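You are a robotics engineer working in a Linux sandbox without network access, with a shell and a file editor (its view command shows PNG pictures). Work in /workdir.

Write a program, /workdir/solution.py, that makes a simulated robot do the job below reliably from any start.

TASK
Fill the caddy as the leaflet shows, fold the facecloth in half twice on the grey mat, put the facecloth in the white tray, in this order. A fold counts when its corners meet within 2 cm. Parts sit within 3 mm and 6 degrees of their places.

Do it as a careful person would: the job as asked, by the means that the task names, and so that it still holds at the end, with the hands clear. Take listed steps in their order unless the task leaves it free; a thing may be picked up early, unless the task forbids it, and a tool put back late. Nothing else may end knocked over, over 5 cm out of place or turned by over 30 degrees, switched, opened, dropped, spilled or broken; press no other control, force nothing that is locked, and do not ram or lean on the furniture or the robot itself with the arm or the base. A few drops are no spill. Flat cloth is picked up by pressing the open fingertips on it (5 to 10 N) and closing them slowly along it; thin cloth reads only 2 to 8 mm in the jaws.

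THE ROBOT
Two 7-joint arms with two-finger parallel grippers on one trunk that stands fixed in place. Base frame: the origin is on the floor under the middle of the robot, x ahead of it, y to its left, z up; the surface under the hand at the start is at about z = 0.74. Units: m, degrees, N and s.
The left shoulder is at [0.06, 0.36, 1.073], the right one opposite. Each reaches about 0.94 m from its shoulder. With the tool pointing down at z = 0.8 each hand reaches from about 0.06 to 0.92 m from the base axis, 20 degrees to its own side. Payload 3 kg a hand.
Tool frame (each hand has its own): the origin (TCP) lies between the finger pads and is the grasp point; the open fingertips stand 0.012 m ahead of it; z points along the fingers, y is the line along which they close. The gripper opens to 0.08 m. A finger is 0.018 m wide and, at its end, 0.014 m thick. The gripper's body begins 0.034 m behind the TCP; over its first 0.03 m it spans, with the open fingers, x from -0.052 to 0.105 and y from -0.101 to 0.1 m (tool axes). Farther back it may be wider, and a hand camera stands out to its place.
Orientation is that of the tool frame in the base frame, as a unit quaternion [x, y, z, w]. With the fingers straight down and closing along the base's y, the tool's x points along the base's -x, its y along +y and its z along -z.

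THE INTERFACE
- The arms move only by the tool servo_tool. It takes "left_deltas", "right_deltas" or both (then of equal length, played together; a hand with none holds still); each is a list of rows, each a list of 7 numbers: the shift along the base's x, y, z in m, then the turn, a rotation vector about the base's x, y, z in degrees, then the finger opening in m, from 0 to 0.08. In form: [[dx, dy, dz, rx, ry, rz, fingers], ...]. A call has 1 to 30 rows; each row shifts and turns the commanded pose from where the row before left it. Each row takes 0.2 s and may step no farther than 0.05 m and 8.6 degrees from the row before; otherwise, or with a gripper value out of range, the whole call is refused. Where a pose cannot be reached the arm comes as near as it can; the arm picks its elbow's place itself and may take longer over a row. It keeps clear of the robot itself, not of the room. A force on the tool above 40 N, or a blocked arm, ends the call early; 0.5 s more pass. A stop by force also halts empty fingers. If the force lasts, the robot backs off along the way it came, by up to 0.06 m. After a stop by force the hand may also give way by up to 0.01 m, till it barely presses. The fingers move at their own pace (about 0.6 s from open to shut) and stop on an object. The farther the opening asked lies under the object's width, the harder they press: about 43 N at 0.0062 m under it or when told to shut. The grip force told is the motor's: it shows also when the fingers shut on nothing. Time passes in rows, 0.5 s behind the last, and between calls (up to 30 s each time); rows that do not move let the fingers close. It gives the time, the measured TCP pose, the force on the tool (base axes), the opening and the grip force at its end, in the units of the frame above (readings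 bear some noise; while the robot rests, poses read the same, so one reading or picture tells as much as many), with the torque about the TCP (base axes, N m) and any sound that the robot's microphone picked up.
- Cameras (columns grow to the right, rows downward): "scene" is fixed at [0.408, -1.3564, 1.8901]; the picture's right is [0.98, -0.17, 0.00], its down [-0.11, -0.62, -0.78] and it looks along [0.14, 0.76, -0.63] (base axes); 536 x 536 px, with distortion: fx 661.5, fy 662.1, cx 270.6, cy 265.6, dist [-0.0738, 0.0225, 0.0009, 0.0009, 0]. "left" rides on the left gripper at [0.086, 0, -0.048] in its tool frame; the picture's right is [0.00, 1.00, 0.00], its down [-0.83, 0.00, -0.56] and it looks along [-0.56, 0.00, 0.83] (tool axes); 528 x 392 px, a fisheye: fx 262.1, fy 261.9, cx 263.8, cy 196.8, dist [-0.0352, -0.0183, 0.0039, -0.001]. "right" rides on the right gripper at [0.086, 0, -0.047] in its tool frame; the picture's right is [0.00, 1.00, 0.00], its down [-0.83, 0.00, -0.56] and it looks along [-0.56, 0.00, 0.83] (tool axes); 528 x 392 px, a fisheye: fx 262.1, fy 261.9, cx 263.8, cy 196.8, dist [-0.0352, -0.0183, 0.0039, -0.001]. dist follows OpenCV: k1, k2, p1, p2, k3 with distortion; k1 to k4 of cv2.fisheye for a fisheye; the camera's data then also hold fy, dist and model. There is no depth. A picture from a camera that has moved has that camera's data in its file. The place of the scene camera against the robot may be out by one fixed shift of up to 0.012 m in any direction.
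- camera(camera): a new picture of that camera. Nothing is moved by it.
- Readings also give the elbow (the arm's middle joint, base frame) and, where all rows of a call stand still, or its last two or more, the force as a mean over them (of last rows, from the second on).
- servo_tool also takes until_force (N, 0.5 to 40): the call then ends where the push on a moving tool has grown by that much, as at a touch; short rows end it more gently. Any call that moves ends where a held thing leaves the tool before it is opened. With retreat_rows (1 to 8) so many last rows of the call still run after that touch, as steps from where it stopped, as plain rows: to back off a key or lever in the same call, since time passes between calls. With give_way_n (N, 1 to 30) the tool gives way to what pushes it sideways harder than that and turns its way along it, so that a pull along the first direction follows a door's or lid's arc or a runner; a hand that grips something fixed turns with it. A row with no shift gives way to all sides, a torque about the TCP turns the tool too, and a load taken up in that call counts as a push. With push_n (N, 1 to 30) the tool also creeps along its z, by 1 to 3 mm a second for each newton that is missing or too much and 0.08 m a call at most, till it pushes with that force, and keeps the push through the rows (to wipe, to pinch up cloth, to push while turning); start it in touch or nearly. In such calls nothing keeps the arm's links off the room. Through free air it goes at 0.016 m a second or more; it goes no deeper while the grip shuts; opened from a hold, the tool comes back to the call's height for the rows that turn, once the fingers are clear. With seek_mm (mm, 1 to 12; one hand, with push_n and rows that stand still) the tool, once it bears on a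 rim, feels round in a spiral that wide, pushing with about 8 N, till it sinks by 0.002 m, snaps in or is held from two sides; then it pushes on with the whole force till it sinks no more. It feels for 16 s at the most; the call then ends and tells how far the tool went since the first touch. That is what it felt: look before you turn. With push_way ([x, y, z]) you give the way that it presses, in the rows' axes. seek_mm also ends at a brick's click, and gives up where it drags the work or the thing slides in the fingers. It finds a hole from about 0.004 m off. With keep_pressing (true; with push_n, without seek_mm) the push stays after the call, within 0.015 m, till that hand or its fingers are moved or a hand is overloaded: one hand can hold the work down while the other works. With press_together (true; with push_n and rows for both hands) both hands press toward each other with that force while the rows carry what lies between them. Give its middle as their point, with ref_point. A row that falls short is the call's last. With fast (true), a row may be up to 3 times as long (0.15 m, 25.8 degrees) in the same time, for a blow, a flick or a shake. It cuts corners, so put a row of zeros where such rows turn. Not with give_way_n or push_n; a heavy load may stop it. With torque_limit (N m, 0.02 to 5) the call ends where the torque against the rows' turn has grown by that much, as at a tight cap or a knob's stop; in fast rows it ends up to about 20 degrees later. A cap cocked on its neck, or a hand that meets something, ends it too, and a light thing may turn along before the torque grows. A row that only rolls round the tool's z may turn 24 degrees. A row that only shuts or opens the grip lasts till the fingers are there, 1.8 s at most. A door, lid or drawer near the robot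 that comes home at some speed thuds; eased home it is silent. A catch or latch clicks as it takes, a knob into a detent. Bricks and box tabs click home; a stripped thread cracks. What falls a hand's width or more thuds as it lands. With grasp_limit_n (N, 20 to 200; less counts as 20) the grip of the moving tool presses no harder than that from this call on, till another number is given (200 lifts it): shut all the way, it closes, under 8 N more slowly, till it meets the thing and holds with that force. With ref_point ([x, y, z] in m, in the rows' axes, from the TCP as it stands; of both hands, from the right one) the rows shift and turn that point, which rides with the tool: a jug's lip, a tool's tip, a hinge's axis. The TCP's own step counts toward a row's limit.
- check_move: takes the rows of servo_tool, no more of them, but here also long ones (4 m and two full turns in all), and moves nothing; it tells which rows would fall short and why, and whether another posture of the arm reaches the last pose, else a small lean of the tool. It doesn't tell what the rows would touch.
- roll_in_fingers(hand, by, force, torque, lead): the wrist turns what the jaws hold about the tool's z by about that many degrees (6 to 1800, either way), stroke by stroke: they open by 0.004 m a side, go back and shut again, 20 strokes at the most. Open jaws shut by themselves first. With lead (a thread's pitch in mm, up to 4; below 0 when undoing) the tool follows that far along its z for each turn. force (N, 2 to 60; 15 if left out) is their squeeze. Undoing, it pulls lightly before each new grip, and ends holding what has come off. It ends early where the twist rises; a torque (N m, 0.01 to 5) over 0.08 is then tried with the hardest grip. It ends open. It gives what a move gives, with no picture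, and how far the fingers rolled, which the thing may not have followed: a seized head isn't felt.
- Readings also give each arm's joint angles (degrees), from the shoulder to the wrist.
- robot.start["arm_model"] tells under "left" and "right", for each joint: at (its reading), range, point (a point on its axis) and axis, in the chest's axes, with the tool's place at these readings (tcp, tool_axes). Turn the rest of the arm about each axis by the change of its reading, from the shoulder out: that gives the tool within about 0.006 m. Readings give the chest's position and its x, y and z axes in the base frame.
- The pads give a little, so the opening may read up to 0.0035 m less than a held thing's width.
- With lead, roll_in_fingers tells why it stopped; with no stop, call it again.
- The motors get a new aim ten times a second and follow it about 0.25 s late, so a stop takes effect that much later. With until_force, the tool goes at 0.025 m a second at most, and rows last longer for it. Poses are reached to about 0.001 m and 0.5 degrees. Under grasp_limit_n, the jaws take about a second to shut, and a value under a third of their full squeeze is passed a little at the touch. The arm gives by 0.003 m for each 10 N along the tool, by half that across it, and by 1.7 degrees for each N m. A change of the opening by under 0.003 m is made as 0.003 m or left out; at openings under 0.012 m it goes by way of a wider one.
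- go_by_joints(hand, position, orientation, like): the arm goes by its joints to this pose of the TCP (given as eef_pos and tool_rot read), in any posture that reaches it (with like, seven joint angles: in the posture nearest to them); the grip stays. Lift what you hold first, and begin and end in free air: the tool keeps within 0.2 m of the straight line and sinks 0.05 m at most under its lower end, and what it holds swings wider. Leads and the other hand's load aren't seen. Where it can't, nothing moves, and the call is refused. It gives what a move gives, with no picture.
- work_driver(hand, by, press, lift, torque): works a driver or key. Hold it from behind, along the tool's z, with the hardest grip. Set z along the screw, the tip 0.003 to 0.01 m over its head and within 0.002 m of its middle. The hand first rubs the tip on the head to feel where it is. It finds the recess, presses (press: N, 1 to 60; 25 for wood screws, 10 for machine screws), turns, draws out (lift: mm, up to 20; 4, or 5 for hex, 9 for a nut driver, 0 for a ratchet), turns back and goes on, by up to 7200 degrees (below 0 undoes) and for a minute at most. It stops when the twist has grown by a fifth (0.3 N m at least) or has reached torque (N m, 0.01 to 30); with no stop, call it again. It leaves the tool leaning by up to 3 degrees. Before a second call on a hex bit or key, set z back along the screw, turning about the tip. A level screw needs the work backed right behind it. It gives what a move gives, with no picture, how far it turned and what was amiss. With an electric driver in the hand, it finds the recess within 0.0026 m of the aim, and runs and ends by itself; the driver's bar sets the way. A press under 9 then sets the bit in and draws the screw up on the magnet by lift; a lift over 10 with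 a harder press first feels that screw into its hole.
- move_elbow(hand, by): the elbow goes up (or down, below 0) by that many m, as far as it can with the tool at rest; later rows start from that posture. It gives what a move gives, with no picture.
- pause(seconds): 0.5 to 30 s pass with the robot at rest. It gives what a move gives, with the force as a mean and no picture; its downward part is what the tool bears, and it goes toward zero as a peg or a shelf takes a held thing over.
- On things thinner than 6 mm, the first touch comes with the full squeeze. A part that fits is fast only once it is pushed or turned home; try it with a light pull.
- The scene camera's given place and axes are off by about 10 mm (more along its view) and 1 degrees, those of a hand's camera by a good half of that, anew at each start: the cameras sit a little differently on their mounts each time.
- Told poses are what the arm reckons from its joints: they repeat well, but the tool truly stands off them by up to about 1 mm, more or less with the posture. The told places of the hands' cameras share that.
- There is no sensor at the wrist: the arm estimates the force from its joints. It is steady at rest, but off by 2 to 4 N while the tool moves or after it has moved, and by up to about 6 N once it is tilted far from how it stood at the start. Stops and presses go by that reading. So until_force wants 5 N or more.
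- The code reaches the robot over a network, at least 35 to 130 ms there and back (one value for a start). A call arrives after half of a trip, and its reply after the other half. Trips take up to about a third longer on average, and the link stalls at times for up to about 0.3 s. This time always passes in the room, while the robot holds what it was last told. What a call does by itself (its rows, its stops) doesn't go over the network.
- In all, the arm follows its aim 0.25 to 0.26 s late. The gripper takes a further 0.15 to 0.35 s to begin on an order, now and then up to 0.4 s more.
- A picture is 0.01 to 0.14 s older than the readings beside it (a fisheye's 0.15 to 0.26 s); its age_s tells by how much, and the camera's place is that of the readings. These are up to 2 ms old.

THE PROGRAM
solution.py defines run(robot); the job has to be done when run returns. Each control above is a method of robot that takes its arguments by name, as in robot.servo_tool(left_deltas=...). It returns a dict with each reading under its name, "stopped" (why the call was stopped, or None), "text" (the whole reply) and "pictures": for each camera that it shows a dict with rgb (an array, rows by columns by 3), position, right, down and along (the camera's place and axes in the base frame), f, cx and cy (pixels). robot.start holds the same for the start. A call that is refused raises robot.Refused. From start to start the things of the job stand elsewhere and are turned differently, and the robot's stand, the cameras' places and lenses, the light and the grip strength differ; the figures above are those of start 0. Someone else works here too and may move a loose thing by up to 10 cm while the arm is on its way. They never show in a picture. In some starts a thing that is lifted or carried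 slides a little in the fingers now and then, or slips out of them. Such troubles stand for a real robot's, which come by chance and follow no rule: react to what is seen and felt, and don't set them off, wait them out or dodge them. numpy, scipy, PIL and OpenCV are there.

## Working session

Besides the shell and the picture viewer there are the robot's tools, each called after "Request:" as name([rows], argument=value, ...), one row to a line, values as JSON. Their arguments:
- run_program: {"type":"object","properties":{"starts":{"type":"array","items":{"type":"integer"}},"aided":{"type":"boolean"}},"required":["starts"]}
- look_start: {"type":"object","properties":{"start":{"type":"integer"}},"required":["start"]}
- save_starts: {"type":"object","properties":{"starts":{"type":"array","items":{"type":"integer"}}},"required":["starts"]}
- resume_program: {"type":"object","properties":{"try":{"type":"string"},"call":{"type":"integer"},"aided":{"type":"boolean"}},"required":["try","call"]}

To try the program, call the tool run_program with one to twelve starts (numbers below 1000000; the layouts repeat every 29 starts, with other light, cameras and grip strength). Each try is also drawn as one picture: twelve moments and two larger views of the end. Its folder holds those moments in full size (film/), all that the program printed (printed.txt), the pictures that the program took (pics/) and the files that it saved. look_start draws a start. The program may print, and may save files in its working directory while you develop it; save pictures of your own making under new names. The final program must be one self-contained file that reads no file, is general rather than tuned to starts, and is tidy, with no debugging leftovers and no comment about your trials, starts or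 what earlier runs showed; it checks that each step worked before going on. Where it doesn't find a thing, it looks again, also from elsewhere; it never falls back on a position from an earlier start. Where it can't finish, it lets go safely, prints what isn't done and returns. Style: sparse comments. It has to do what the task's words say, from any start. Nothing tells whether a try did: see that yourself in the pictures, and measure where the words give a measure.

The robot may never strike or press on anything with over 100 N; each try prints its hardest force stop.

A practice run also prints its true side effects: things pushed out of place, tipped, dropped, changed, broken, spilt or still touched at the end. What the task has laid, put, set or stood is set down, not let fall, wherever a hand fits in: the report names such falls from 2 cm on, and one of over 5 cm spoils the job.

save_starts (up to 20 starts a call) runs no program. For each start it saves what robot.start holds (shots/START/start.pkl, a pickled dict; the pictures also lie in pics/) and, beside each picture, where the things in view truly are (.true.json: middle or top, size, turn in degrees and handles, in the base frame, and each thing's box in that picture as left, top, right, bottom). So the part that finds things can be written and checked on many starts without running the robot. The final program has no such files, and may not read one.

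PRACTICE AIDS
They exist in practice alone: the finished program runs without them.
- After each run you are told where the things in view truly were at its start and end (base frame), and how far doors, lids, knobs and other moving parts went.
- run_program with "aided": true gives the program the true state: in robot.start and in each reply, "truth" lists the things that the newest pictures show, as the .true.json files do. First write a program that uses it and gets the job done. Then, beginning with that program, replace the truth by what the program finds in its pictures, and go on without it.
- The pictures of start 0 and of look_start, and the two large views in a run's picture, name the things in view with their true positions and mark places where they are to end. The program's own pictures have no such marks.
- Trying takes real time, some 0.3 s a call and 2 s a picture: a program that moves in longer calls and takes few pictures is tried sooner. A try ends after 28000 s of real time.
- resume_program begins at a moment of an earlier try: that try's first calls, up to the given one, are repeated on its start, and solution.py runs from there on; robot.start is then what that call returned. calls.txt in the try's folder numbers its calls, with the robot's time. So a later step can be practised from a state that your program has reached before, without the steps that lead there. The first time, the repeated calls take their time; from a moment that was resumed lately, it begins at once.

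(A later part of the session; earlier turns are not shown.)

View /workdir/chk119.png

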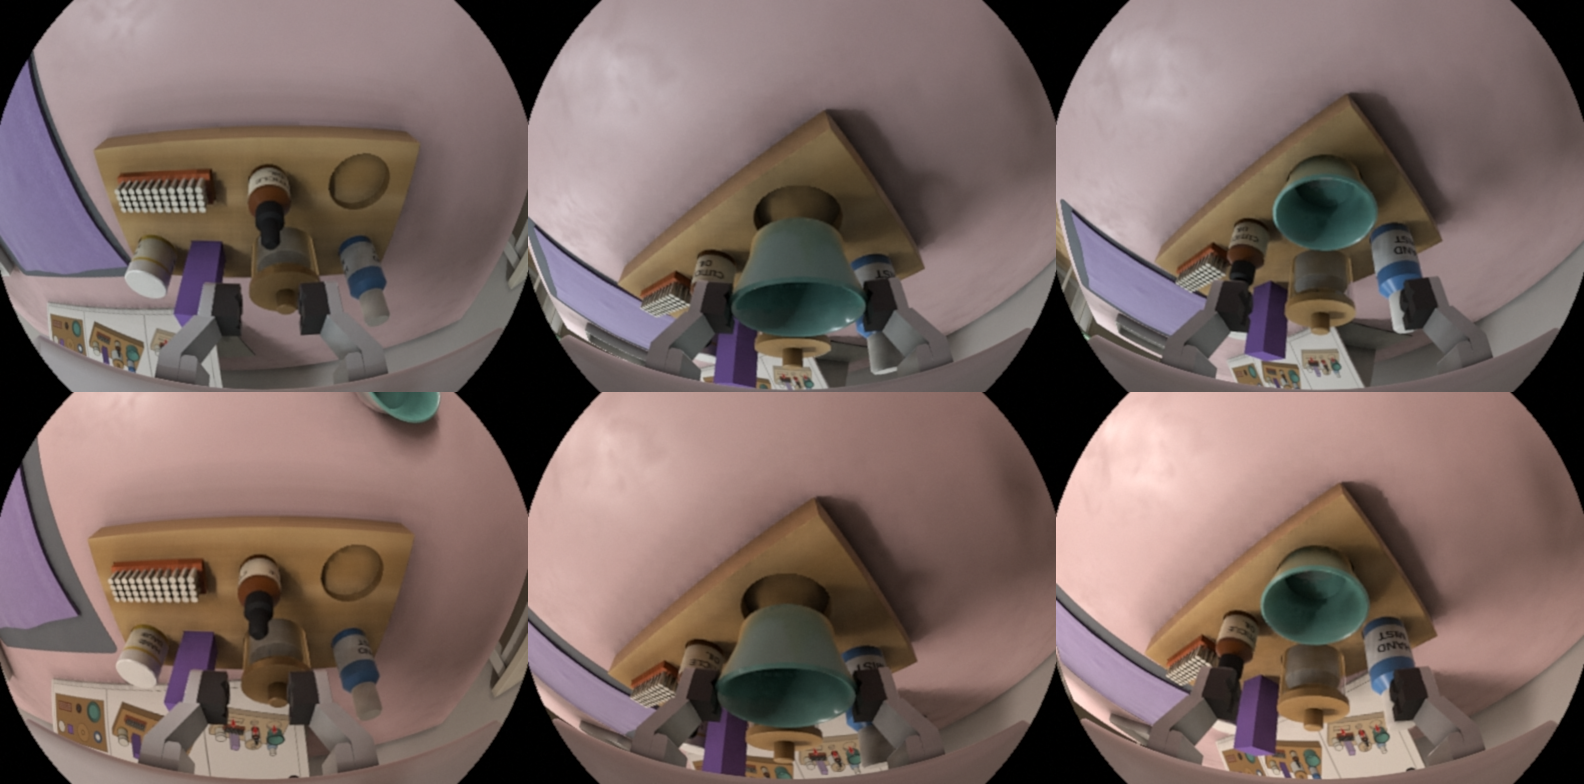

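```bash
cd /workdir && sed -n 1,560p solution.py
```

```text
"""Fill the manicure caddy, fold the facecloth twice on the mat and lay it in the tray."""
import contextlib
from typing import NamedTuple

import cv2
import numpy as np
from scipy.optimize import least_squares
from scipy.spatial.transform import Rotation as Rot

TABLE = 0.74
HANDS = ('left', 'right')
SIDE = {'left': 1, 'right': -1}
UP = np.array([0.0, 0.0, 1.0])

# Mean and spread of log(R/G), log(B/G) and log brightness, relative to the table top.
COLOURS = {
    'pink': ((0.0, 0.0, -0.15), (0.04, 0.04, 0.45)),
    'white': ((-0.13, -0.03, 0.0), (0.04, 0.045, 0.45)),
    'grey': ((-0.19, 0.045, -0.6), (0.045, 0.04, 0.35)),
    'cloth': ((0.02, 0.33, -0.7), (0.05, 0.08, 0.45)),
    'violet': ((0.12, 0.56, -0.6), (0.07, 0.09, 0.6)),
    'blue': ((-0.48, 0.31, -0.55), (0.14, 0.08, 0.45)),
    'teal': ((-0.58, -0.05, -0.8), (0.16, 0.07, 0.6)),
    'wood': ((0.06, -0.39, -0.55), (0.05, 0.08, 0.5)),
    'yellow': ((0.04, -0.8, -0.6), (0.06, 0.2, 0.45)),
    'red': ((0.5, -0.39, -0.95), (0.08, 0.1, 0.45)),
    'amber': ((0.29, -0.28, -1.25), (0.08, 0.16, 0.35)),
    'black': ((-0.1, -0.03, -1.8), (0.12, 0.1, 0.4)),
}

# Pockets in the caddy's frame: u, v, size, depth (mm).
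POCKETS = {
    'bottle': (-85, 32, 30.7, 12), 'jar': (-22, 30, 50.8, 12), 'block': (40, 32, (25.8, 25.8), 16),
    'tub': (88, 32, 36.7, 12), 'bowl': (-75, -34, 46.4, 9), 'dropper': (-10, -36, 25.7, 12),
    'brush': (62, -34, (70.9, 25), 6),
}

# Convex pieces from the foot up: surface, z0, z1, size and, if it tapers, size at z1 (mm; a pair is a box).
SHAPES = {
    'bottle': [('blue', 1.1, 18.5, 29.9), ('white', 18.5, 45.3, 29.9), ('blue', 45.3, 55.4, 29.9),
               ('blue', 55.4, 62.6, 29.9, 19.2), ('white', 62.6, 83.6, 19.2), ('white', 83.6, 85.5, 19.2, 16)],
    'jar': [('glass', 0.2, 49.7, 49.7), ('cotton', 3, 31.7, 41.1), ('light', 31.7, 31.7, 41.1)],
    'block': [('violet', 0.8, 84.1, (25, 25)), ('top', 84.1, 84.1, (25, 25))],
    'tub': [('yellow', 0.7, 15.4, 36), ('white', 15.4, 37.4, 36.6), ('yellow', 37.4, 39.8, 36),
            ('white', 39.8, 50.6, 37.2), ('top', 50.6, 50.6, 37.2)],
    'bowl': [('glaze', 2.9, 14.3, 44.8), ('glaze', 14.3, 33.5, 44.8, 56), ('teal', 33.5, 33.5, 56),
             ('top', 35.5, 35.5, 52.3)],
    'dropper': [('amber', 2.3, 15.1, 25.3), ('label', 15.1, 35.1, 25.3), ('amber', 35.1, 43.8, 25.5, 15.5),
                ('black', 43.8, 53.6, 15.5), ('black', 53.6, 68.3, 9.4)],
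    'brush': [('red', 0.5, 12.3, (69.7, 23.4)), ('tufts', 12.3, 24, (64, 19))],
    'lid': [('wood', 0, 6.9, 43), ('wood', 6.9, 12.7, 51.8), ('top', 12.7, 12.7, 51.8), ('wood', 12.7, 25.7, 13.9),
            ('top', 25.7, 25.7, 13.9)],
    'caddy': [('wood', 1.8, 23.1, (235.2, 134.7))]
    + [('dark', 23.1, 23.1, size, size, (u, v)) for u, v, size, _ in POCKETS.values()],
    'mat': [('grey', 0, 0, (339.4, 359.1, 15))],
    'tray': [('white', 0, 28, (197, 197, 12), (200, 200, 12))],
}


def unit(v):
    return np.asarray(v, float) / np.linalg.norm(v)


def at(p, z):
    return np.array([p[0], p[1], z])


def spin(degrees):
    return Rot.from_euler('z', degrees, degrees=True)


def heading(degrees):
    return np.array([np.cos(np.radians(degrees)), np.sin(np.radians(degrees))])


def bearing(v):
    return np.degrees(np.arctan2(v[1], v[0]))


def wrap(angle, period=360):
    return (angle + period / 2) % period - period / 2


def section(size):
    """Outline of a circle, a box or a box with rounded corners, in mm."""
    if np.isscalar(size):
        return heading(np.arange(0, 360, 7.5)).T * size / 2
    radius = size[2] if len(size) > 2 else 0
    half = np.array(size[:2]) / 2 - radius
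    arcs = [half * sign + radius * heading(90 * k + np.linspace(0, 90, 5 if radius else 1)).T
            for k, sign in enumerate([(1, 1), (-1, 1), (-1, -1), (1, -1)])]
    return np.vstack(arcs)


class Piece:
    def __init__(self, surface, z0, z1, size0, size1=None, middle=(0, 0)):
        self.surface = surface
        self.rings = np.array([np.c_[section(s) + middle, np.full(len(section(s)), z)]
                               for s, z in ((size0, z0), (size1 or size0, z1))]) / 1000


class Thing:
    """A rigid thing: its pieces, the middle of its foot, its attitude and how deep it is sunk in a pocket."""

    def __init__(self, name, p=(0, 0, TABLE), q=None, sunk=0.0):
        self.name, self.sunk = name, sunk
        self.pieces = [Piece(*row) for row in SHAPES[name]]
        self.p = np.array(p, float)
        self.q = Rot.identity() if q is None else q
        self.corners = np.vstack([piece.rings.reshape(-1, 3) for piece in self.pieces])
        self.height = self.corners[:, 2].max()
        self.radius = np.hypot(*self.corners[:, :2].T).max()
        size = SHAPES[name][0][3]
        self.period = 0 if np.isscalar(size) else 90 if size[0] == size[1] else 180
        self.support = 0.0

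    def world(self, points):
        return points @ self.q.as_matrix().T + self.p

    def copy(self):
        return Thing(self.name, self.p, self.q, self.sunk)

    def exposed(self, piece):
        """The corners of a piece above the pocket's rim, with more points along long edges, which a lens bends."""
        rings = np.maximum(piece.rings, [-1, -1, self.sunk])
        following = np.roll(rings, -1, axis=1)
        count = int(np.linalg.norm(following - rings, axis=2).max() / 0.015) + 1
        return np.vstack([(rings + (following - rings) * k / count).reshape(-1, 3) for k in range(count)])

    def points(self):
        return self.world(self.corners)

    def place(self, middle, q):
        self.p, self.q = middle - q.apply(UP) * self.height / 2, q

    def take_pose(self, other):
        self.p, self.q, self.sunk, self.support = other.p, other.q, other.sunk, other.support

    @property
    def middle(self):
        return self.p + self.q.apply(UP) * self.height / 2

    @property
    def yaw(self):
        return bearing(self.q.apply([1, 0, 0]))

    @property
    def tilt(self):
        return np.degrees(np.arccos(np.clip(self.q.apply(UP)[2], -1, 1)))


# How far a fit may move a thing: shifts (m) along and turns (degrees) about three axes.
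ON_TABLE = (0.02, 0.02, 0, 0, 0, 15)
FREE = (0.01, 0.01, 0.01, 15, 15, 15)


def log_colour(rgb):
    logs = np.log(rgb + 4)
    return np.stack([logs[..., 0] - logs[..., 1], logs[..., 2] - logs[..., 1], logs.mean(-1)], -1)


def colour_odds(colour):
    """How well colours, relative to the table top, agree with each known one."""
    return {name: np.exp(-0.5 * (((colour - mean) / spread) ** 2).sum(-1).clip(0, 60)).astype(np.float32)
            for name, (mean, spread) in COLOURS.items()}


def sample(image, uv, how=cv2.INTER_LINEAR):
    flat = uv.reshape(-1, 2).astype(np.float32)
    count = len(flat)
    maps = np.resize(flat, (-(-max(count, 1) // 1024), 1024, 2))
    out = cv2.remap(image, maps, None, how)
    return out.reshape(-1, *image.shape[2:])[:count].reshape(uv.shape[:-1] + image.shape[2:])


def box_corners(x, y, z):
    return np.array([[a, b, c] for a in x for b in y for c in z], float)


def finger_corners(opening, side):
    half = opening / 2
    tip = box_corners((-0.012, 0.012), (half - 0.001, half + 0.016), (-0.01, 0.013))
    root = box_corners((-0.013, 0.013), (half + 0.004, half + 0.028), (-0.034, -0.008))
    return np.vstack([tip, root]) * [1, side, 1]


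class Eye:
    """A hand camera: the error of its mount and the colour in which it sees the table."""

    def __init__(self):
        self.error = np.zeros(6)
        self.table = None

    def set(self, error, views):
        self.error = np.array(error, float)
        for view in views:
            view.aim()


class View:
    """One fisheye picture."""

    def __init__(self, picture, eye, tool, opening):
        self.picture, self.eye, self.tool, self.opening = picture, eye, tool, opening
        self.rgb = picture['rgb'].astype(np.float32)
        left, _, right = np.linalg.svd(np.array([picture[k] for k in ('right', 'down', 'along')]).T)
        self.told_axes = left @ right
        self.aim()
        if eye.table is None:
            eye.table = self.table_colour()
        odds = colour_odds(log_colour(cv2.GaussianBlur(self.rgb, (0, 0), 0.7)) - eye.table)
        total = sum(odds.values()) + 1e-6
        self.share = {name: value / total for name, value in odds.items()}
        self.share.update(dict.fromkeys(('light', 'tufts', 'dark'), self.share['white']))
        self.share['grey'] += self.share['white']

    def aim(self):
        self.axes = self.told_axes @ Rot.from_rotvec(self.eye.error[3:]).as_matrix()
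        self.p = np.array(self.picture['position']) + self.told_axes @ self.eye.error[:3]
        self.known_clear = None

    def project(self, points):
        q = (points - self.p) @ self.axes
        k = self.picture['dist']
        r = np.hypot(q[..., 0], q[..., 1]) + 1e-12
        t = np.minimum(np.arctan2(r, q[..., 2]), 1.6)
        t2 = t * t
        scale = t * (1 + t2 * (k[0] + t2 * (k[1] + t2 * (k[2] + t2 * k[3])))) / r
        return np.stack([self.picture['f'] * scale * q[..., 0] + self.picture['cx'],
                         self.picture['fy'] * scale * q[..., 1] + self.picture['cy']], -1)

    def table_colour(self):
        """The colour that, taken for the table top's, best explains all that is seen there, whatever the cast."""
        x, y = np.meshgrid(np.arange(0.56, 0.88, 0.004), np.arange(-0.3, 0.3, 0.004) + self.p[1])
        rgb = sample(cv2.GaussianBlur(self.rgb, (0, 0), 1.5), self.project(np.stack([x, y, 0 * x + TABLE], -1)))
        colour = log_colour(rgb.reshape(-1, 3))
        guesses = colour[::53]
        odds = colour_odds(colour[::11] - guesses[:, None])
        table = guesses[(np.log(sum(odds.values()) + 0.01).mean(1) + 0.2 * odds['pink'].mean(1)).argmax()]
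        return np.median(colour[(abs(colour - table) < (0.06, 0.08, 0.8)).all(1)], 0)

    def fill(self, canvas, points, value):
        hull = cv2.convexHull(self.project(points).astype(np.float32))
        cv2.fillConvexPoly(canvas, np.round(hull * 16).astype(np.int32), value, shift=4)

    @property
    def clear(self):
        if self.known_clear is None:
            self.known_clear = self.clear_part()
        return self.known_clear

    def clear_part(self):
        """Pixels within the lens that the gripper doesn't hide."""
        rows, columns = np.indices(self.rgb.shape[:2])
        inside = np.hypot(columns - self.picture['cx'], rows - self.picture['cy']) < 0.95 * self.picture['f']
        clear = (inside & (rows > 2) & (rows < 0.88 * len(rows))).astype(np.uint8)
        for side in (1, -1):
            self.fill(clear, self.tool[0] + self.tool[1].apply(finger_corners(self.opening, side)), 0)
        return clear

    def paint(self, things):
        """Number of the piece seen at each pixel, and the list of pieces with their things."""
        canvas = np.zeros(self.clear.shape, np.uint8)
        pieces = [(None, None)]
        for thing in sorted(things, key=lambda t: (t.radius < 0.1, -np.linalg.norm((t.p - self.p)[:2]))):
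            for piece in thing.pieces:
                self.fill(canvas, thing.world(thing.exposed(piece)), len(pieces))
                pieces.append((thing, piece))
        return canvas, pieces

    def shows(self, thing, others):
        """Whether most of a thing would be in sight."""
        canvas, pieces = self.paint([thing, *others])
        seen = np.array([owner is thing for owner, _ in pieces])[canvas] & (self.clear > 0)
        return seen.sum() > max(0.8 * (self.paint([thing])[0] > 0).sum(), 300)

    def contour(self, thing, piece):
        """Points along the outline of a piece: in its own frame, in the picture, and their outward normals."""
        points = thing.exposed(piece)
        uv = self.project(thing.world(points))
        corners = points[cv2.convexHull(uv.astype(np.float32), returnPoints=False)[:, 0]]
        corners = np.vstack([corners, corners[:1]])
        outline = self.project(thing.world(corners))
        along = np.r_[0, np.cumsum(np.linalg.norm(np.diff(outline, axis=0), axis=1))]
        steps = np.arange(1, along[-1] - 1, max(3, along[-1] / 150))
        before, local, after = (np.stack([np.interp(steps + d, along, c) for c in corners.T], -1) for d in (-1, 0, 1))
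        a, b, c = (self.project(thing.world(points)) for points in (before, local, after))
        length = np.linalg.norm(c - a, axis=1)
        normal = (c - a)[:, ::-1] * [1, -1] / (length[:, None] + 1e-9)
        smooth = length > 0.95 * (np.linalg.norm(b - a, axis=1) + np.linalg.norm(c - b, axis=1))
        return local[smooth], b[smooth], normal[smooth]

    def edges(self, thing, scene, reach):
        """Edges found near the outline of a thing: its points, where they are seen, normals, number sought."""
        canvas, pieces = scene
        surfaces = np.array([piece.surface if piece else '' for _, piece in pieces])
        found, sought = [], 0
        for number, (owner, piece) in enumerate(pieces):
            if owner is not thing or piece.surface in ('tufts', 'cotton') or (
                    reach > 3 and piece.surface not in self.share):
                continue
            local, uv, normal = self.contour(thing, piece)
            inner, outer = (sample(canvas, uv + d * normal, cv2.INTER_NEAREST) for d in (-1.5, 2))
            keep = (inner == number) & (outer != number)
            keep &= (surfaces[outer] != piece.surface) | ((reach <= 3) & (outer < number - 1))
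            for d in (-3, 3):
                keep &= sample(self.clear, uv + d * normal, cv2.INTER_NEAREST) > 0
            if keep.any():
                local, uv, normal = local[keep], uv[keep], normal[keep]
                offset, good = self.step_along(uv, normal, piece.surface, reach)
                found.append(np.c_[local, uv + normal * offset[:, None], normal][good])
                sought += len(uv)
        found = np.vstack(found) if found else np.zeros((0, 7))
        return found[:, :3], found[:, 3:5], found[:, 5:7], sought

    def step_along(self, uv, normal, surface, reach):
        """Distance along each normal to an edge, and whether it is a clear one. From afar, colours tell which."""
        s = np.arange(-reach - 4, reach + 4.1, 0.5)
        lines = uv[:, None] + normal[:, None] * s[:, None]
        across = normal[:, None, ::-1] * [1, -1]
        rgb = sum(sample(self.rgb, lines + d * across, cv2.INTER_CUBIC) for d in (-1, 0, 1)) / 3
        slope = np.linalg.norm(rgb[:, 5:-9] - rgb[:, 9:-5], axis=-1) / np.sqrt(rgb[:, 7:-7].mean(-1).clip(0) + 20)
        merit = slope[:, 1:-1] * (slope[:, 1:-1] >= slope[:, :-2]) * (slope[:, 1:-1] >= slope[:, 2:])
        if reach > 3 and surface == 'dark':
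            level = np.log(rgb.mean(-1).clip(1))
            merit *= (level[:, 11:-5] - level[:, 5:-11] > 0.08) * sample(self.share['wood'], lines[:, 13:-3])
        elif reach > 3:
            level = sample(self.share[surface], lines)
            merit *= level[:, 3:-13] - level[:, 13:-3] > 0.4
        rows = np.arange(len(uv))
        best = (merit * (1 - 0.5 * (s[8:-8] / reach) ** 2)).argmax(1)
        a, b, c = (slope[rows, best + d] for d in (0, 1, 2))
        return s[best + 8] + 0.25 * (a - c) / np.minimum(a - 2 * b + c, -1e-6), merit[rows, best] > 0.6


def support(thing, views, others=()):
    """The share of a thing's visible outline that lies on edges."""
    hits = sought = 0
    for view in views:
        pixels = np.clip(0.18 / np.linalg.norm(thing.middle - view.p), 1, 2)
        local, uv, normal, count = view.edges(thing, view.paint([thing, *others]), 2 if pixels < 1.3 else 3)
        hits += (abs(((view.project(thing.world(local)) - uv) * normal).sum(1)) < pixels).sum()
        sought += count
    return hits / max(sought, 25)


def fit(thing, views, slack, reaches=(6, 3, 2), others=(), eye=None, axes=Rot.identity()):
    """Move a thing (and an eye's mount) until its outline lies on the edges seen."""
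    scale = np.r_[slack[:3], np.radians(slack[3:]), np.repeat([0.01, 0.015], 3) * (eye is not None)]
    free = np.flatnonzero(scale)
    middle, q, mount = thing.middle, thing.q, eye.error if eye else None

    def apply(x):
        change = np.zeros(12)
        change[free] = x * scale[free]
        thing.place(middle + axes.apply(change[:3]), Rot.from_rotvec(axes.apply(change[3:6])) * q)
        if eye:
            eye.set(mount + change[6:], views)

    def residuals(x):
        apply(x)
        return np.concatenate([((view.project(thing.world(local)) - uv) * normal).sum(1)
                               for view, (local, uv, normal, _) in zip(views, matches)] + [x])

    def slopes(x):
        here = residuals(x)
        return np.stack([(residuals(x + d) - here) / 1e-4 for d in np.eye(len(x)) * 1e-4], 1)

    x = np.zeros(len(free))
    for reach in reaches:
        matches = [view.edges(thing, view.paint([thing, *others]), reach) for view in views]
        x = least_squares(residuals, x, slopes, loss='cauchy', f_scale=reach / 4, xtol=1e-3, ftol=1e-4, max_nfev=15).x
        apply(x)
    thing.support = support(thing, views, others)
    return thing.support


def probes(thing):
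    """Points on a thing's coloured faces and, with a negative weight, just beside it."""
    rows = []
    pieces = [piece for piece in thing.pieces if piece.surface in (*COLOURS, 'light', 'tufts')]
    widths = [np.ptp(piece.rings[1, :, 0]) for piece in pieces]
    count = 16 if thing.radius > 0.1 else 8
    for k, piece in enumerate(pieces):
        low, high = (spaced(ring, count) for ring in piece.rings)
        outward = high * [1, 1, 0] / np.linalg.norm(high[:, :2], axis=1)[:, None]
        if high[0, 2] - low[0, 2] > 0.005:
            rows += [(piece.surface, p * [0.9, 0.9, 1], n, 1) for p, n in zip((low + high) / 2, outward)]
        if max(widths[k + 1:], default=0) < widths[k] / 2:
            inset = min(0.012, np.linalg.norm(high[:, :2], axis=1).min() / 4)
            rows += [(piece.surface, p - n * inset, UP, 1) for p, n in zip(high, outward)]
            if widths[k] > 0.55 * max(widths):
                rows += [(piece.surface, p + n * 0.012, UP, -0.6) for p, n in zip(high, outward)]
    return rows


def spaced(ring, count):
    ring = np.vstack([ring, ring[:1]])
    along = np.r_[0, np.cumsum(np.linalg.norm(np.diff(ring, axis=0), axis=1))]
    return np.stack([np.interp(np.arange(count) * along[-1] / count, along, c) for c in ring.T], -1)


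def likeness(thing, views, places, q):
    """How well the colours seen agree with the thing being at each of the places, in one attitude or one each."""
    sums = {}
    turn = q.as_matrix()
    for surface, point, normal, sign in probes(thing):
        points = places + turn @ point
        total = sums.setdefault(surface, np.full((2, len(places)), [[0.05], [0.5]]))
        for view in views:
            ray = view.p - points
            uv = view.project(points)
            weight = ((ray * (turn @ normal)).sum(1) / np.linalg.norm(ray, axis=1)).clip(0)
            weight *= sample(view.clear, uv, cv2.INTER_NEAREST)
            share = sample(view.share[surface], uv)
            if surface == 'grey':
                share += sample(view.share['cloth'], uv)
            total += [sign * weight * share, weight * (sign > 0)]
    return np.exp(np.mean([np.log((a / b).clip(0) + 0.1) for a, b in sums.values()], 0)) - 0.1


def grid(low, high, step, z=TABLE):
    x, y = np.meshgrid(np.arange(low[0], high[0], step), np.arange(low[1], high[1], step))
    return np.c_[x.ravel(), y.ravel(), np.full(x.size, z)]


def search(thing, views, places, step, yaws=None):
    """Stand the thing at the best of the places and yaws; gives its likeness there."""
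    yaws = np.arange(0, thing.period or 1, 22.5) if yaws is None else np.array(yaws)
    for _ in range(2):
        scores = np.array([likeness(thing, views, places, spin(yaw)) for yaw in yaws])
        k, i = np.unravel_index(scores.argmax(), scores.shape)
        thing.p, thing.q = places[i], spin(yaws[k])
        places = grid(thing.p - 1.5 * step, thing.p + 1.6 * step, step / 3, thing.p[2])
        yaws = yaws[k] + (np.arange(-20, 21, 5) if len(yaws) > 1 else np.zeros(1))
    return scores.max()


def standing(thing, views, places, step, others=(), yaws=None):
    """The best fit of a thing that stands upright at one of the places."""
    fits = [Thing(thing.name)]
    for _ in range(6):
        guess = Thing(thing.name)
        if not len(places) or search(guess, views, places, step, yaws) < 0.25:
            break
        for turn in (0, 22, 45, -22) if thing.name == 'block' else (0,):
            fits.append(Thing(thing.name, guess.p, spin(turn) * guess.q))
            fit(fits[-1], views, ON_TABLE, (8, 5, 3, 2), others)
        if max(result.support for result in fits) > 0.7:
            break
        places = places[np.linalg.norm(places - guess.p, axis=1) > 0.025]
    return max(fits, key=lambda result: result.support)


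def fallen(thing, views, centre, reach, allowed, others, guesses):
    """The best fit of a thing in any attitude near a point."""
    random, count = np.random.default_rng(0), 30000
    middles = at(centre, TABLE + 0.04) + random.uniform(-1, 1, (count, 3)) * [reach, reach, 0.032]
    turns = Rot.from_quat(random.normal(size=(count, 4)))
    for spread in (1, 0.6, 0.35, 0.2, 0.1, 0):
        places = middles - turns.apply(UP) * thing.height / 2
        scores = likeness(thing, views, places, turns) * (gap(middles, others) > 0) * allowed(middles)
        best = np.argsort(-scores)[:100]
        pick = np.repeat(best, 30)
        middles = middles[pick] + random.normal(size=(len(pick), 3)) * 0.012 * spread
        found = [Thing(thing.name, places[i], turns[i]) for i in best[::12] if scores[i] > 0.25]
        turns = Rot.from_rotvec(random.normal(size=(len(pick), 3)) * 0.45 * spread) * turns[pick]
    fits = [*found, *guesses]
    for guess in fits:
        for reaches in ((10, 6, 4), (5, 3, 3, 2)):
            fit(guess, views, FREE, reaches, others)
    return max([thing.copy(), *fits], key=lambda result: result.support)


def calibrate(eye, views, target, places, yaws, turns):
    """Find the target, and from its outline in several views the error of the camera's mount."""
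    guesses = []
    for along in (0, -0.014, 0.014):
        eye.set([0, 0, along, 0, 0, 0], views)
        guesses.append((search(target, views[:3], places, 0.014, yaws), eye.error, target.copy()))
    _, error, guess = max(guesses, key=lambda result: result[0])
    fits = []
    for turn in turns:
        eye.set(error, views)
        turned = Thing(target.name, guess.p, spin(turn) * guess.q)
        fits.append((fit(turned, views, ON_TABLE, (18, 12, 7, 4, 2, 2), eye=eye), eye.error, turned))
    _, error, best = max(fits, key=lambda result: result[0])
    target.take_pose(best)
    eye.set(error, views)


class Trouble(Exception):
    """A step that didn't work."""


def attitude(yaw=0.0, pitch=0.0):
    """Fingers down and closing along y, then leaning away from the camera's side and turned about the vertical."""
    return Rot.from_euler('ZY', [yaw, -pitch], degrees=True) * Rot.from_quat([0, 1, 0, 0])


def leaning(q, towards, degrees):
    """The attitude q with the wrist moved over towards a level direction."""
    return Rot.from_rotvec(np.radians(degrees) * np.array([-towards[1], towards[0], 0])) * q


def shoulder(hand):
    return np.array([0.06, 0.36 * SIDE[hand], 1.073])


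def spare_reach(hand, p, q):
    fingers = q.apply(UP)
    wrist = p - 0.207 * fingers - shoulder(hand)
    along = (wrist * fingers).sum(-1)
    across = np.sqrt(np.maximum((wrist ** 2).sum(-1) - along ** 2, 0))
    return 0.708 - np.hypot(along, across - 0.088)


def yaw_of(hand, q):
    """The turn of a hand about the vertical, within the range of its wrist."""
    middle = -40 * SIDE[hand]
    return wrap(bearing(q.apply([0, 1, 0])) - 90 - middle) + middle


def turning(hand, start, end, least=1):
    """The number of steps of a turn that stays within the wrist's range, and the attitudes on its way."""
    rolled = max(abs(q.apply([0, 1, 0])[2]) for q in (start, end)) > 0.5
    turn = 0 if rolled or (end * start.inv()).magnitude() < 0.15 else yaw_of(hand, end) - yaw_of(hand, start)
    lean = (spin(-turn) * end * start.inv()).as_rotvec()
    angle = np.hypot(turn, np.degrees(np.linalg.norm(lean))) + 0.1 * abs(turn) * np.linalg.norm(lean)
    count = max(least, int(np.ceil(angle / 7.5 - 1e-6)))
    return count, [spin(turn * t) * Rot.from_rotvec(lean * t) * start for t in np.linspace(0, 1, count + 1)]


class Arms:
    """Moves both hands through absolute poses and takes their pictures."""

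    def __init__(self, robot):
        self.robot = robot
        self.state = robot.start
        self.aim = {hand: self.pose(hand) for hand in HANDS}
        self.asked = {hand: 0.08 for hand in HANDS}
        self.eyes = {hand: Eye() for hand in HANDS}

    def pose(self, hand):
        return np.array(self.state[hand + '_eef_pos']), Rot.from_quat(self.state[hand + '_tool_rot'])

    def opening(self, hand):
        return self.state[hand + '_opening']

    def call(self, control, **arguments):
        try:
            self.state = getattr(self.robot, control)(**arguments)
        except self.robot.Refused as refusal:
            self.aim = {hand: self.pose(hand) for hand in HANDS}
            raise Trouble(f'a move was refused ({refusal})') from None

    def look(self, hand):
        picture = self.robot.camera(camera=hand)['pictures'][hand]
        return View(picture, self.eyes[hand], self.pose(hand), self.opening(hand))
```

```bash
cd /workdir && sed -n 561,960p solution.py
```

```text
    def rows(self, paths, step, rest):
        rows = {hand: [] for hand in paths}
        for leg in zip(*paths.values()):
            starts, count = dict(self.aim), 1
            for hand, (p, q, opening) in zip(paths, leg):
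                p0, q0 = starts[hand]
                self.aim[hand] = p, q = p0 if p is None else np.array(p, float), q0 if q is None else q
                count = max(count, int(np.ceil(np.linalg.norm(p - p0) / step - 1e-6)), turning(hand, q0, q)[0])
                if opening is not None:
                    self.asked[hand] = float(np.clip(opening, 0, 0.08))
            for hand in paths:
                (p0, q0), (p, q) = starts[hand], self.aim[hand]
                way = turning(hand, q0, q, count)[1]
                rows[hand] += [[*((p - p0) / count), *(b * a.inv()).as_rotvec(degrees=True), self.asked[hand]]
                               for a, b in zip(way, way[1:])]
        return {hand: rows[hand] + [[0] * 6 + [self.asked[hand]]] * rest for hand in paths}

    def move(self, paths, step=0.04, rest=0, **options):
        """Follow waypoints (position, attitude, opening; None keeps it). Gives why it ended early, or None."""
        rows, halted = self.rows(paths, step, rest), False
        for i in range(0, len(rows[next(iter(paths))]), 30):
            self.call('servo_tool', **{hand + '_deltas': rows[hand][i:i + 30] for hand in paths}, **options)
            halted = 'out of reach' in self.state['text']
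            if halted or self.state['stopped']:
                break
        why, pushing = self.state['stopped'], 'push_n' in options
        for hand in paths:
            p, q = self.pose(hand)
            off, turned = np.linalg.norm(p - self.aim[hand][0]), (q * self.aim[hand][1].inv()).magnitude()
            free = np.linalg.norm(self.state[hand + '_contact_force']) < 5
            if not pushing and (off > (0.008 if halted else 0.02) or turned > 0.07):
                why = why or 'the arm fell short'
            if why or halted or pushing or (free and off > 0.0015):
                self.aim[hand] = (p, q)
        return why

    def go(self, hand, p=None, q=None, opening=None, **options):
        return self.move({hand: [(p, q, opening)]}, **options)

    def travel(self, paths, **options):
        why = self.move(paths, **options)
        if why:
            raise Trouble(why)

    def is_twisted(self, hand):
        """Whether the shoulder or the wrist has swung round towards the end of its range."""
        first, second, _, _, fifth, sixth, _ = self.state[hand + '_joint angles']
        return abs(first) > 100 or second < -30 or (abs(fifth) > 120 and sixth < 0)

    def untwist(self, hand, p, q):
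        self.call('go_by_joints', hand=hand, position=p.tolist(), orientation=q.as_quat().tolist(),
                  like=[0, 10, 0, 115, 0, 55, 0])
        self.aim[hand] = self.pose(hand)

    def shift(self, hand, by, **options):
        return self.go(hand, self.aim[hand][0] + by, **options)


# Ways to hold each thing: height of the grip over its foot, width there, turn of the hand against the thing,
# and how far from its middle (m, degrees).
GRIPS = {
    'bottle': [(0.076, 0.018, 0, 0)], 'jar': [(0.042, 0.05, 0, 0)], 'block': [(0.072, 0.025, 0, 0)],
    'tub': [(0.044, 0.037, 0, 0)], 'lid': [(0.029, 0.013, 0, 0)], 'dropper': [(0.055, 0.015, 0, 0)],
    'bowl': [(0.036, 0.056, 0, 0)],
    'brush': [(0.026, 0.066, 90, -0.004), (0.026, 0.021, 0, 0.021), (0.026, 0.021, 0, -0.021)],
}
FALLEN_GRIPS = {
    'bottle': [(0.048, 0.03, 0, 0)], 'jar': [(0.032, 0.05, 0, 0)], 'block': [(0.05, 0.025, 0, 0)],
    'tub': [(0.032, 0.037, 0, 0)], 'lid': [(0.014, 0.052, 0, 0)], 'dropper': [(0.032, 0.025, 0, 0)],
    'bowl': [(0.03, 0.054, 0, 0)], 'brush': [(0.014, 0.07, 90, 0)],
}


def hand_points(opening):
    """Points over the gripper, its camera, its fingers and the wrist, in the tool's frame."""
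    half = opening / 2
    parts = [((-0.022, 0.022), (-0.102, 0.102), -0.034), ((-0.033, 0.033), (-0.04, 0.04), -0.055),
             ((-0.053, -0.02), (-0.016, 0.016), -0.038), ((0.072, 0.108), (-0.016, 0.016), -0.042),
             ((0.02, 0.072), (-0.016, 0.016), -0.05)]
    for side in (1, -1):
        parts += [((-0.011, 0.011), (side * half, side * (half + 0.015)), 0.012),
                  ((-0.011, 0.011), (side * half, side * (half + 0.027)), -0.01)]
    faces = [box_corners(*(np.linspace(a, b, int(abs(b - a) / 0.012) + 2) for a, b in (x, y)), [z])
             for x, y, z in parts]
    wrist = [np.c_[heading(np.arange(0, 360, 30)).T * radius, np.full(12, z)]
             for radius, z in ((0.055, -0.09), (0.06, -0.13), (0.09, -0.17), (0.09, -0.22))]
    return np.vstack(faces + wrist)


def gap(points, things):
    """Distance from each point to the nearest of the things, below zero inside one."""
    nearest = np.ones(points.shape[:-1])
    for thing in things:
        local = (points - thing.p) @ thing.q.as_matrix()
        for piece in thing.pieces:
            half = np.ptp(piece.rings[0, :, :2], axis=0) / 2
            if thing.period:
                outside = abs(local[..., :2] - piece.rings[0, :, :2].mean(0)) - half
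                level = np.linalg.norm(outside.clip(0), axis=-1) + outside.max(-1).clip(None, 0)
            else:
                level = np.linalg.norm(local[..., :2], axis=-1) - half[0]
            above = local[..., 2] - piece.rings[1, 0, 2]
            distance = np.hypot(level.clip(0), above.clip(0)) + np.maximum(level, above).clip(None, 0)
            nearest = np.minimum(nearest, distance)
    return nearest


class Pose(NamedTuple):
    merit: float
    p: np.ndarray
    q: Rot
    room: float


def best_pose(hand, thing, grip, pitch, play, things, back):
    """The best way round for the hand to hold a thing where it is, with so much play between the fingers."""
    height, width, turn, offset = grip
    things = [other for other in things if np.linalg.norm(other.p - thing.p) < 0.2 + other.radius]
    yaws = turn + np.arange(0, 360, thing.period or 7.5)
    q = thing.q * Rot.from_euler('z', yaws[:, None], degrees=True) * attitude(0, pitch)
    usable = (abs(q.apply([0, 1, 0])[:, 2]) < 0.35) & (q.apply(UP)[:, 2] < -0.42)
    if not usable.any():
        return Pose(-9, thing.p, q[0], -1)
    yaws, q = yaws[usable], q[usable]
    p = thing.world(height * UP + offset * np.c_[heading(yaws).T, 0 * yaws])
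    p[:, 2] = np.maximum(p[:, 2], max(thing.points()[:, 2].min(), TABLE) + 0.0185)
    world = np.einsum('kij,nj->kni', q.as_matrix(), hand_points(min(width + play, 0.08))) + p[:, None]
    leaflet = (back + 0.7 * (world[..., 2] - TABLE) - world[..., 0]) * 0.8 + 0.01
    room = np.minimum(gap(world, things), np.minimum(leaflet, world[..., 2] - TABLE + 0.002)).min(1)
    camera, seen = p + q.apply([0.086, 0, -0.048]), thing.p + 0.02 * UP
    sight = gap(seen + (camera - seen)[:, None] * np.linspace(0.3, 0.9, 7)[:, None], things).min(1)
    closing = q.apply([0, 1, 0]).T
    yaws = wrap(bearing(closing) - 90 + 40 * SIDE[hand]) - 40 * SIDE[hand]
    wrist = SIDE[hand] * (yaws - bearing(thing.p - shoulder(hand)))
    spare = spare_reach(hand, p, q)
    merit = np.minimum(room, 0.008) * 3 + np.minimum(room, 0.02) + 0.2 * sight.clip(-0.01, 0.01) - 4e-5 * abs(wrist)
    merit += 20 * np.minimum(spare - 0.002, 0) + np.minimum(spare - 0.01, 0) - (wrist > 110) - (wrist < -195)
    merit -= 0.5 * closing[2] ** 2 + 0.1 * (1 + q.apply(UP)[:, 2]) ** 2
    best = merit.argmax()
    return Pose(merit[best], p[best], q[best], room[best])


def plan_transfer(hand, thing, goals, things, back, failed=()):
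    """Choose the grip and the hand's poses for taking a thing and standing it at one of the goals."""
    pitches = (0, 5, -5, 10, -10, 15, -15, 20) if thing.tilt < 3 else range(-140, 141, 10)
    plans = []
    for grip in GRIPS[thing.name] + FALLEN_GRIPS[thing.name] * int(thing.tilt > 20):
        for pitch in pitches:
            take = best_pose(hand, thing, grip, pitch, 0.024, things, back)
            repeats = sum(np.linalg.norm(take.p - pose.p) < 0.015 and (take.q * pose.q.inv()).magnitude() < 0.25
                          for pose in failed)
            merit = take.merit - 4e-4 * abs(pitch) - 0.2 * abs(grip[3]) - 0.03 * repeats
            for goal in goals if take.room > -0.01 or not plans else ():
                put = best_pose(hand, goal, grip, pitch, 0.012, things, back)
                plans.append((merit + put.merit, grip, take, put, goal))
    return max(plans, key=lambda plan: plan[0])[1:]


def seat_of(name, caddy):
    """The thing as it stands once it is in its place."""
    u, v, _, depth = POCKETS['jar' if name == 'lid' else name]
    foot = caddy.world(np.array([u, v, 24 - depth]) / 1000)
    if name == 'lid':
        return Thing(name, foot + 0.043 * UP, caddy.q, 0.0069)
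    return Thing(name, foot, caddy.q, depth / 1000)


CRUISE = 0.885
PLY = 0.005


class Bench:
    """What stands on the table, and how it is found."""

    def __init__(self, arms):
        self.arms = arms
        self.things = {name: Thing(name) for name in SHAPES}
        self.caddy, self.mat, self.tray = (self.things[name] for name in ('caddy', 'mat', 'tray'))
        self.found, self.seated = set(), []

    def others(self, *names):
        return [self.things[name] for name in self.things if name in self.found - {'mat', *names}]

    def back_edge(self):
        """How far ahead the table is known to be free of the leaflet."""
        return max(self.caddy.points()[:, 0].max(), self.mat.p[0] + 0.17) + 0.015

    def park(self, hand):
        arms = self.arms
        p, aside = arms.aim[hand][0], np.array([0.63, 0.5 * SIDE[hand], 1.0])
        if np.linalg.norm(p - aside) > 0.01:
            arms.move({hand: [(at(p, max(p[2], 0.93)), None, None), (aside, attitude(), 0.08)]})
        if arms.is_twisted(hand):
            arms.untwist(hand, aside, attitude())

    def let_go(self):
        """Lower whatever the hands still hold till it rests, and draw the open fingers back."""
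        arms = self.arms
        hands = [hand for hand in HANDS if arms.asked[hand] == 0]
        if hands:
            arms.move({hand: [(at(arms.aim[hand][0], TABLE + 0.025), None, None)] for hand in hands},
                      step=0.004, until_force=7)
            arms.move({hand: [(None, None, arms.opening(hand) + 0.02)] for hand in hands}, rest=4)
            arms.move({hand: [(arms.aim[hand][0] - arms.aim[hand][1].apply(0.06 * UP), None, None)] for hand in hands},
                      step=0.012)

    def view_from(self, hand, p, yaw=0, opening=0.08):
        """A picture from a pose, or from as near to it as the arm reaches."""
        p, q, now = np.array(p, float), attitude(yaw), self.arms.aim[hand][0]
        p[0] = min(p[0], self.back_edge() - 0.04) if 'caddy' in self.found else p[0]
        p -= unit(at(p - shoulder(hand), 0)) * max(0, 0.005 - spare_reach(hand, p, q))
        self.arms.move({hand: [(at(now, max(now[2], CRUISE)), None, None), (at(p, max(p[2], CRUISE)), q, opening),
                               (p, None, None)]}, rest=1)
        return self.arms.look(hand)

    def views_round(self, hand, centre, height, opening=0.08):
        return [self.view_from(hand, at(centre[:2] - heading(yaw) * 0.3 * (height - 0.8), height), yaw, opening)
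                for yaw in (60, 0, -60)]

    def locate(self, thing, views, centre, reach, least=0.55):
        """Look for a thing that stands near a point; gives whether it was found."""
        others, step = self.others(thing.name), 0.006 if thing.radius < 0.1 else 0.012
        places = grid(np.subtract(centre[:2], reach), np.add(centre[:2], reach), step)
        places[:, 2] = TABLE + PLY * (thing.radius < 0.1) * self.over_cloth(places)
        places = places[(gap(places + 0.004 * UP, others) > 0.006) & self.over_table(places)]
        result = standing(thing, views, places, step, others)
        if result.support > least:
            thing.take_pose(result)
            self.found.add(thing.name)
        return result.support > least

    def over_table(self, places):
        x, y, _ = (places - self.mat.p).T
        return (x > -0.185) & (x < 0.3) & (abs(y - 0.01) < 0.68)

    def over_cloth(self, places):
        return (abs(places - self.mat.p)[..., :2] < 0.135).all(-1)

    def survey(self):
        """Find everything, from other places too if the first pictures lack the mat, the tray or the caddy."""
        self.park('left')
        for look, wanted in ((self.survey_right, {'mat', 'tray'}), (self.survey_left, {'caddy'})):
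            for offset in np.array([(0, 0, 0), (0.03, -0.08, 0.03), (-0.03, 0.08, -0.03)]):
                if not wanted <= self.found:
                    look(offset)
            if not wanted <= self.found:
                raise Trouble(f'the {min(wanted - self.found)} was not found')
            self.park('right')

    def survey_right(self, offset):
        views = [self.view_from('right', p + offset, yaw) for p, yaw in
                 (((0.6, -0.22, 1.02), 0), ((0.68, -0.33, 0.98), 65), ((0.62, -0.02, 1.0), -55))]
        places = grid((0.6, -0.32), (0.86, 0.2), 0.014)
        search(self.mat, views, places, 0.014, [0])
        views += [self.view_from('right', at(self.mat.p + by, 0.91), yaw) for by, yaw in
                  (((-0.06, -0.1, 0), -25), ((-0.03, -0.16, 0), 60))]
        calibrate(self.arms.eyes['right'], views, self.mat, places, [0], [0])
        if self.mat.support > 0.3:
            self.found.add('mat')
            self.locate(self.tray, views, self.mat.p + (0.08, -0.4, 0), 0.18, 0.4)
            self.locate(self.things['lid'], views, self.mat.p + (0, -0.3, 0), (0.22, 0.38))

    def survey_left(self, offset):
        views = [self.view_from('left', p + offset, yaw) for p, yaw in
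                 (((0.68, 0.5, 1.0), -65), ((0.58, 0.34, 1.02), 0), ((0.68, 0.24, 1.0), 65))]
        places = grid((0.58, 0.0), (0.95, 0.62), 0.014)
        search(self.caddy, views, places, 0.014)
        views += [self.view_from('left', at(self.caddy.p + (-0.03, -0.01 * side, 0), 0.89), 65 * side)
                  for side in (1, 0, -1)]
        calibrate(self.arms.eyes['left'], views, self.caddy, places, None, [0, 180])
        if self.caddy.support > 0.6:
            self.found.add('caddy')
            for name in ('bottle', 'block', 'bowl', 'dropper', 'brush', 'tub', 'jar'):
                self.locate(self.things[name], views[:3], self.mat.p + (0, 0.35, 0), (0.22, 0.36))

    def track_caddy(self, views):
        """Fit the caddy where it was, or else search round there; what is in it goes along."""
        caddy, others = self.caddy.copy(), self.others('caddy')
        if fit(caddy, views, ON_TABLE, (6, 3, 2), others) < 0.5:
            places = grid(self.caddy.p - 0.13, self.caddy.p + 0.13, 0.012)
            yaws = self.caddy.yaw + np.arange(-45, 46, 15)
            caddy = standing(caddy, views, places, 0.012, self.others('caddy', *self.seated), yaws)
        if caddy.support < 0.5:
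            return False
        self.caddy.take_pose(caddy)
        for name in self.seated:
            self.things[name].take_pose(seat_of(name, caddy))
        return True

    def track_tray(self, views):
        """Fit the tray where it was, or else search round there, leaving aside what the cloth hides."""
        for view in views:
            view.known_clear = view.clear * (cv2.dilate(view.share['cloth'], np.ones((7, 7))) < 0.5)
        tray = self.tray.copy()
        if fit(tray, views, ON_TABLE, (8, 5, 3, 2)) > 0.5:
            self.tray.take_pose(tray)
        else:
            self.locate(self.tray, views, self.tray.p, 0.13, 0.4)

    def is_there(self, thing, view):
        """Fit a standing thing near where it is thought to be; gives whether it is there."""
        fits = [thing.copy(), thing.copy()]
        for guess, reaches in zip(fits, ((3, 3, 2), (10, 5, 3, 2))):
            fit(guess, [view], ON_TABLE, reaches, self.others(thing.name))
        guess = max(fits, key=lambda result: result.support)
        if guess.support < 0.45 or likeness(guess, [view], guess.p[None], guess.q)[0] < 0.2:
            return False
        thing.take_pose(guess)
        return True

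    def is_seated(self, thing, views):
        """Whether the pictures show a thing upright and all the way down in its place in the caddy."""
        seat, others = seat_of(thing.name, self.caddy), self.others(thing.name)
        fits = [Thing(thing.name, seat.p + rise * UP, seat.q, seat.sunk - rise) for rise in (0, seat.sunk)]
        # The brush's tufts hide the edges that would show its roll, so that is looked at apart.
        roll, most = (0, 10) if thing.name == 'brush' else (4, 4.5)
        for guess in fits:
            fit(guess, views, (0.002, 0.002, 0.003, roll, 6, 3), (4, 3, 2), others, axes=seat.q)
        seen = max(fits, key=lambda guess: guess.support + 0.05 * (guess is fits[0]))
        off = np.linalg.norm(seen.middle - seat.middle)
        if seen.support < 0.55 or off > 0.0045 or seen.tilt > most or (not roll and self.brush_leans()):
            return False
        thing.take_pose(seat)
        self.found.add(thing.name)
        return True

    def brush_leans(self):
        """Look along the brush: if one side rides on the rim, its tufts stand off the middle of the pocket."""
        seat = seat_of('brush', self.caddy)
        yaw = wrap(seat.yaw + 40, 180) - 40
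        view = self.view_from('left', at(seat.p[:2] - 0.01 * heading(yaw), CRUISE), yaw)
        self.track_caddy([view])
        points = grid((-0.02, -0.02), (0.02, 0.0205), 0.001, seat.height)
        tufts = sample(view.share['tufts'], view.project(seat_of('brush', self.caddy).world(points)))
        return abs(tufts @ points[:, 1]) > 0.002 * tufts.sum()

    def neighbours_moved(self, view, target):
        """Find anew the loose things near the target that are plainly no longer where they were."""
        moved = False
        for thing in self.others(target.name, 'caddy', 'tray', *self.seated):
            was = thing.p
            if np.linalg.norm(was - target.p) < 0.2 and thing.tilt < 1 and view.shows(thing, self.others(thing.name)):
                if likeness(thing, [view], was[None], thing.q)[0] < 0.1 and self.locate(thing, [view], was, 0.12, 0.7):
                    moved |= np.linalg.norm(thing.p - was) > 0.008
        return moved

    def find(self, hand, thing):
        """Look from several sides for a thing, however it stands or lies, first near where it last was."""
        self.found.discard(thing.name)
        known = thing.p[0] > 0.3
        centre = thing.middle if known else self.mat.p + (-0.035, 0.3 * SIDE[hand], 0)
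        for reach, height in ((0.13, 0.9), (0.3, 1.0)) if known else ((0.38, 1.0),):
            views = self.views_round(hand, centre, height)
            if hand == 'left' and self.track_caddy(views) and thing.sunk and self.is_seated(thing, views):
                return
            if self.locate(thing, views, centre, reach, 0.75):
                return
            others = self.others(thing.name)
            on_table, seat = Thing(thing.name), seat_of(thing.name, self.caddy)
            self.locate(on_table, views, centre, reach)
            self.found.discard(thing.name)
            on_caddy = standing(thing, views, self.caddy.world(grid((-0.115, -0.065), (0.12, 0.07), 0.006, 0.024)),
                                0.006, others)
            guesses = [Thing(thing.name, seat.p + share * seat.sunk * UP, seat.q) for share in (0.5, 1)]
            anyhow = fallen(thing, views, centre, reach, self.over_table, others, guesses)
            thing.take_pose(max(on_table, on_caddy, anyhow, key=lambda found: found.support - 0.06 * (found is anyhow)))
            if thing.support > 0.55:
                if thing.name == 'block' and thing.tilt > 90:
                    thing.place(thing.middle, thing.q * Rot.from_euler('x', np.pi))
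                self.found.add(thing.name)
                return
        thing.take_pose(Thing(thing.name))
        raise Trouble(f'the {thing.name} was not found')


ORDER = ('bottle', 'jar', 'tub', 'block', 'lid', 'brush', 'dropper', 'bowl')
# Where round the aim a part is tried, should it meet the rim of its pocket.
PROBES = [np.zeros(2), *0.001 * heading([60, 180, 300]).T, *0.0015 * heading([0, 90, 180, 270]).T]


class Grasp:
    """A thing in the fingers of a hand."""

    def __init__(self, bench, hand, thing, grip, planned):
        self.bench, self.arms, self.hand, self.thing, self.width = bench, bench.arms, hand, thing, grip[1]
        self.arms.go(hand, opening=0, rest=4, grasp_limit_n=20 if thing.name == 'block' else 40)
        self.arms.go(hand, rest=3)
        self.opening = self.arms.opening(hand)
        p, q = self.arms.pose(hand)
        closing = q.apply([0, 1, 0])
        thing.p = thing.p + closing * ((p - planned) @ closing)
        self.note()

    def note(self):
        p, q = self.arms.pose(self.hand)
        self.offset, self.turn = q.inv().apply(self.thing.p - p), q.inv() * self.thing.q

    def holds(self):
        opening = self.arms.opening(self.hand)
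        return max(self.width - 0.012, self.opening - 0.004, 0.006) < opening < self.width + 0.005
```

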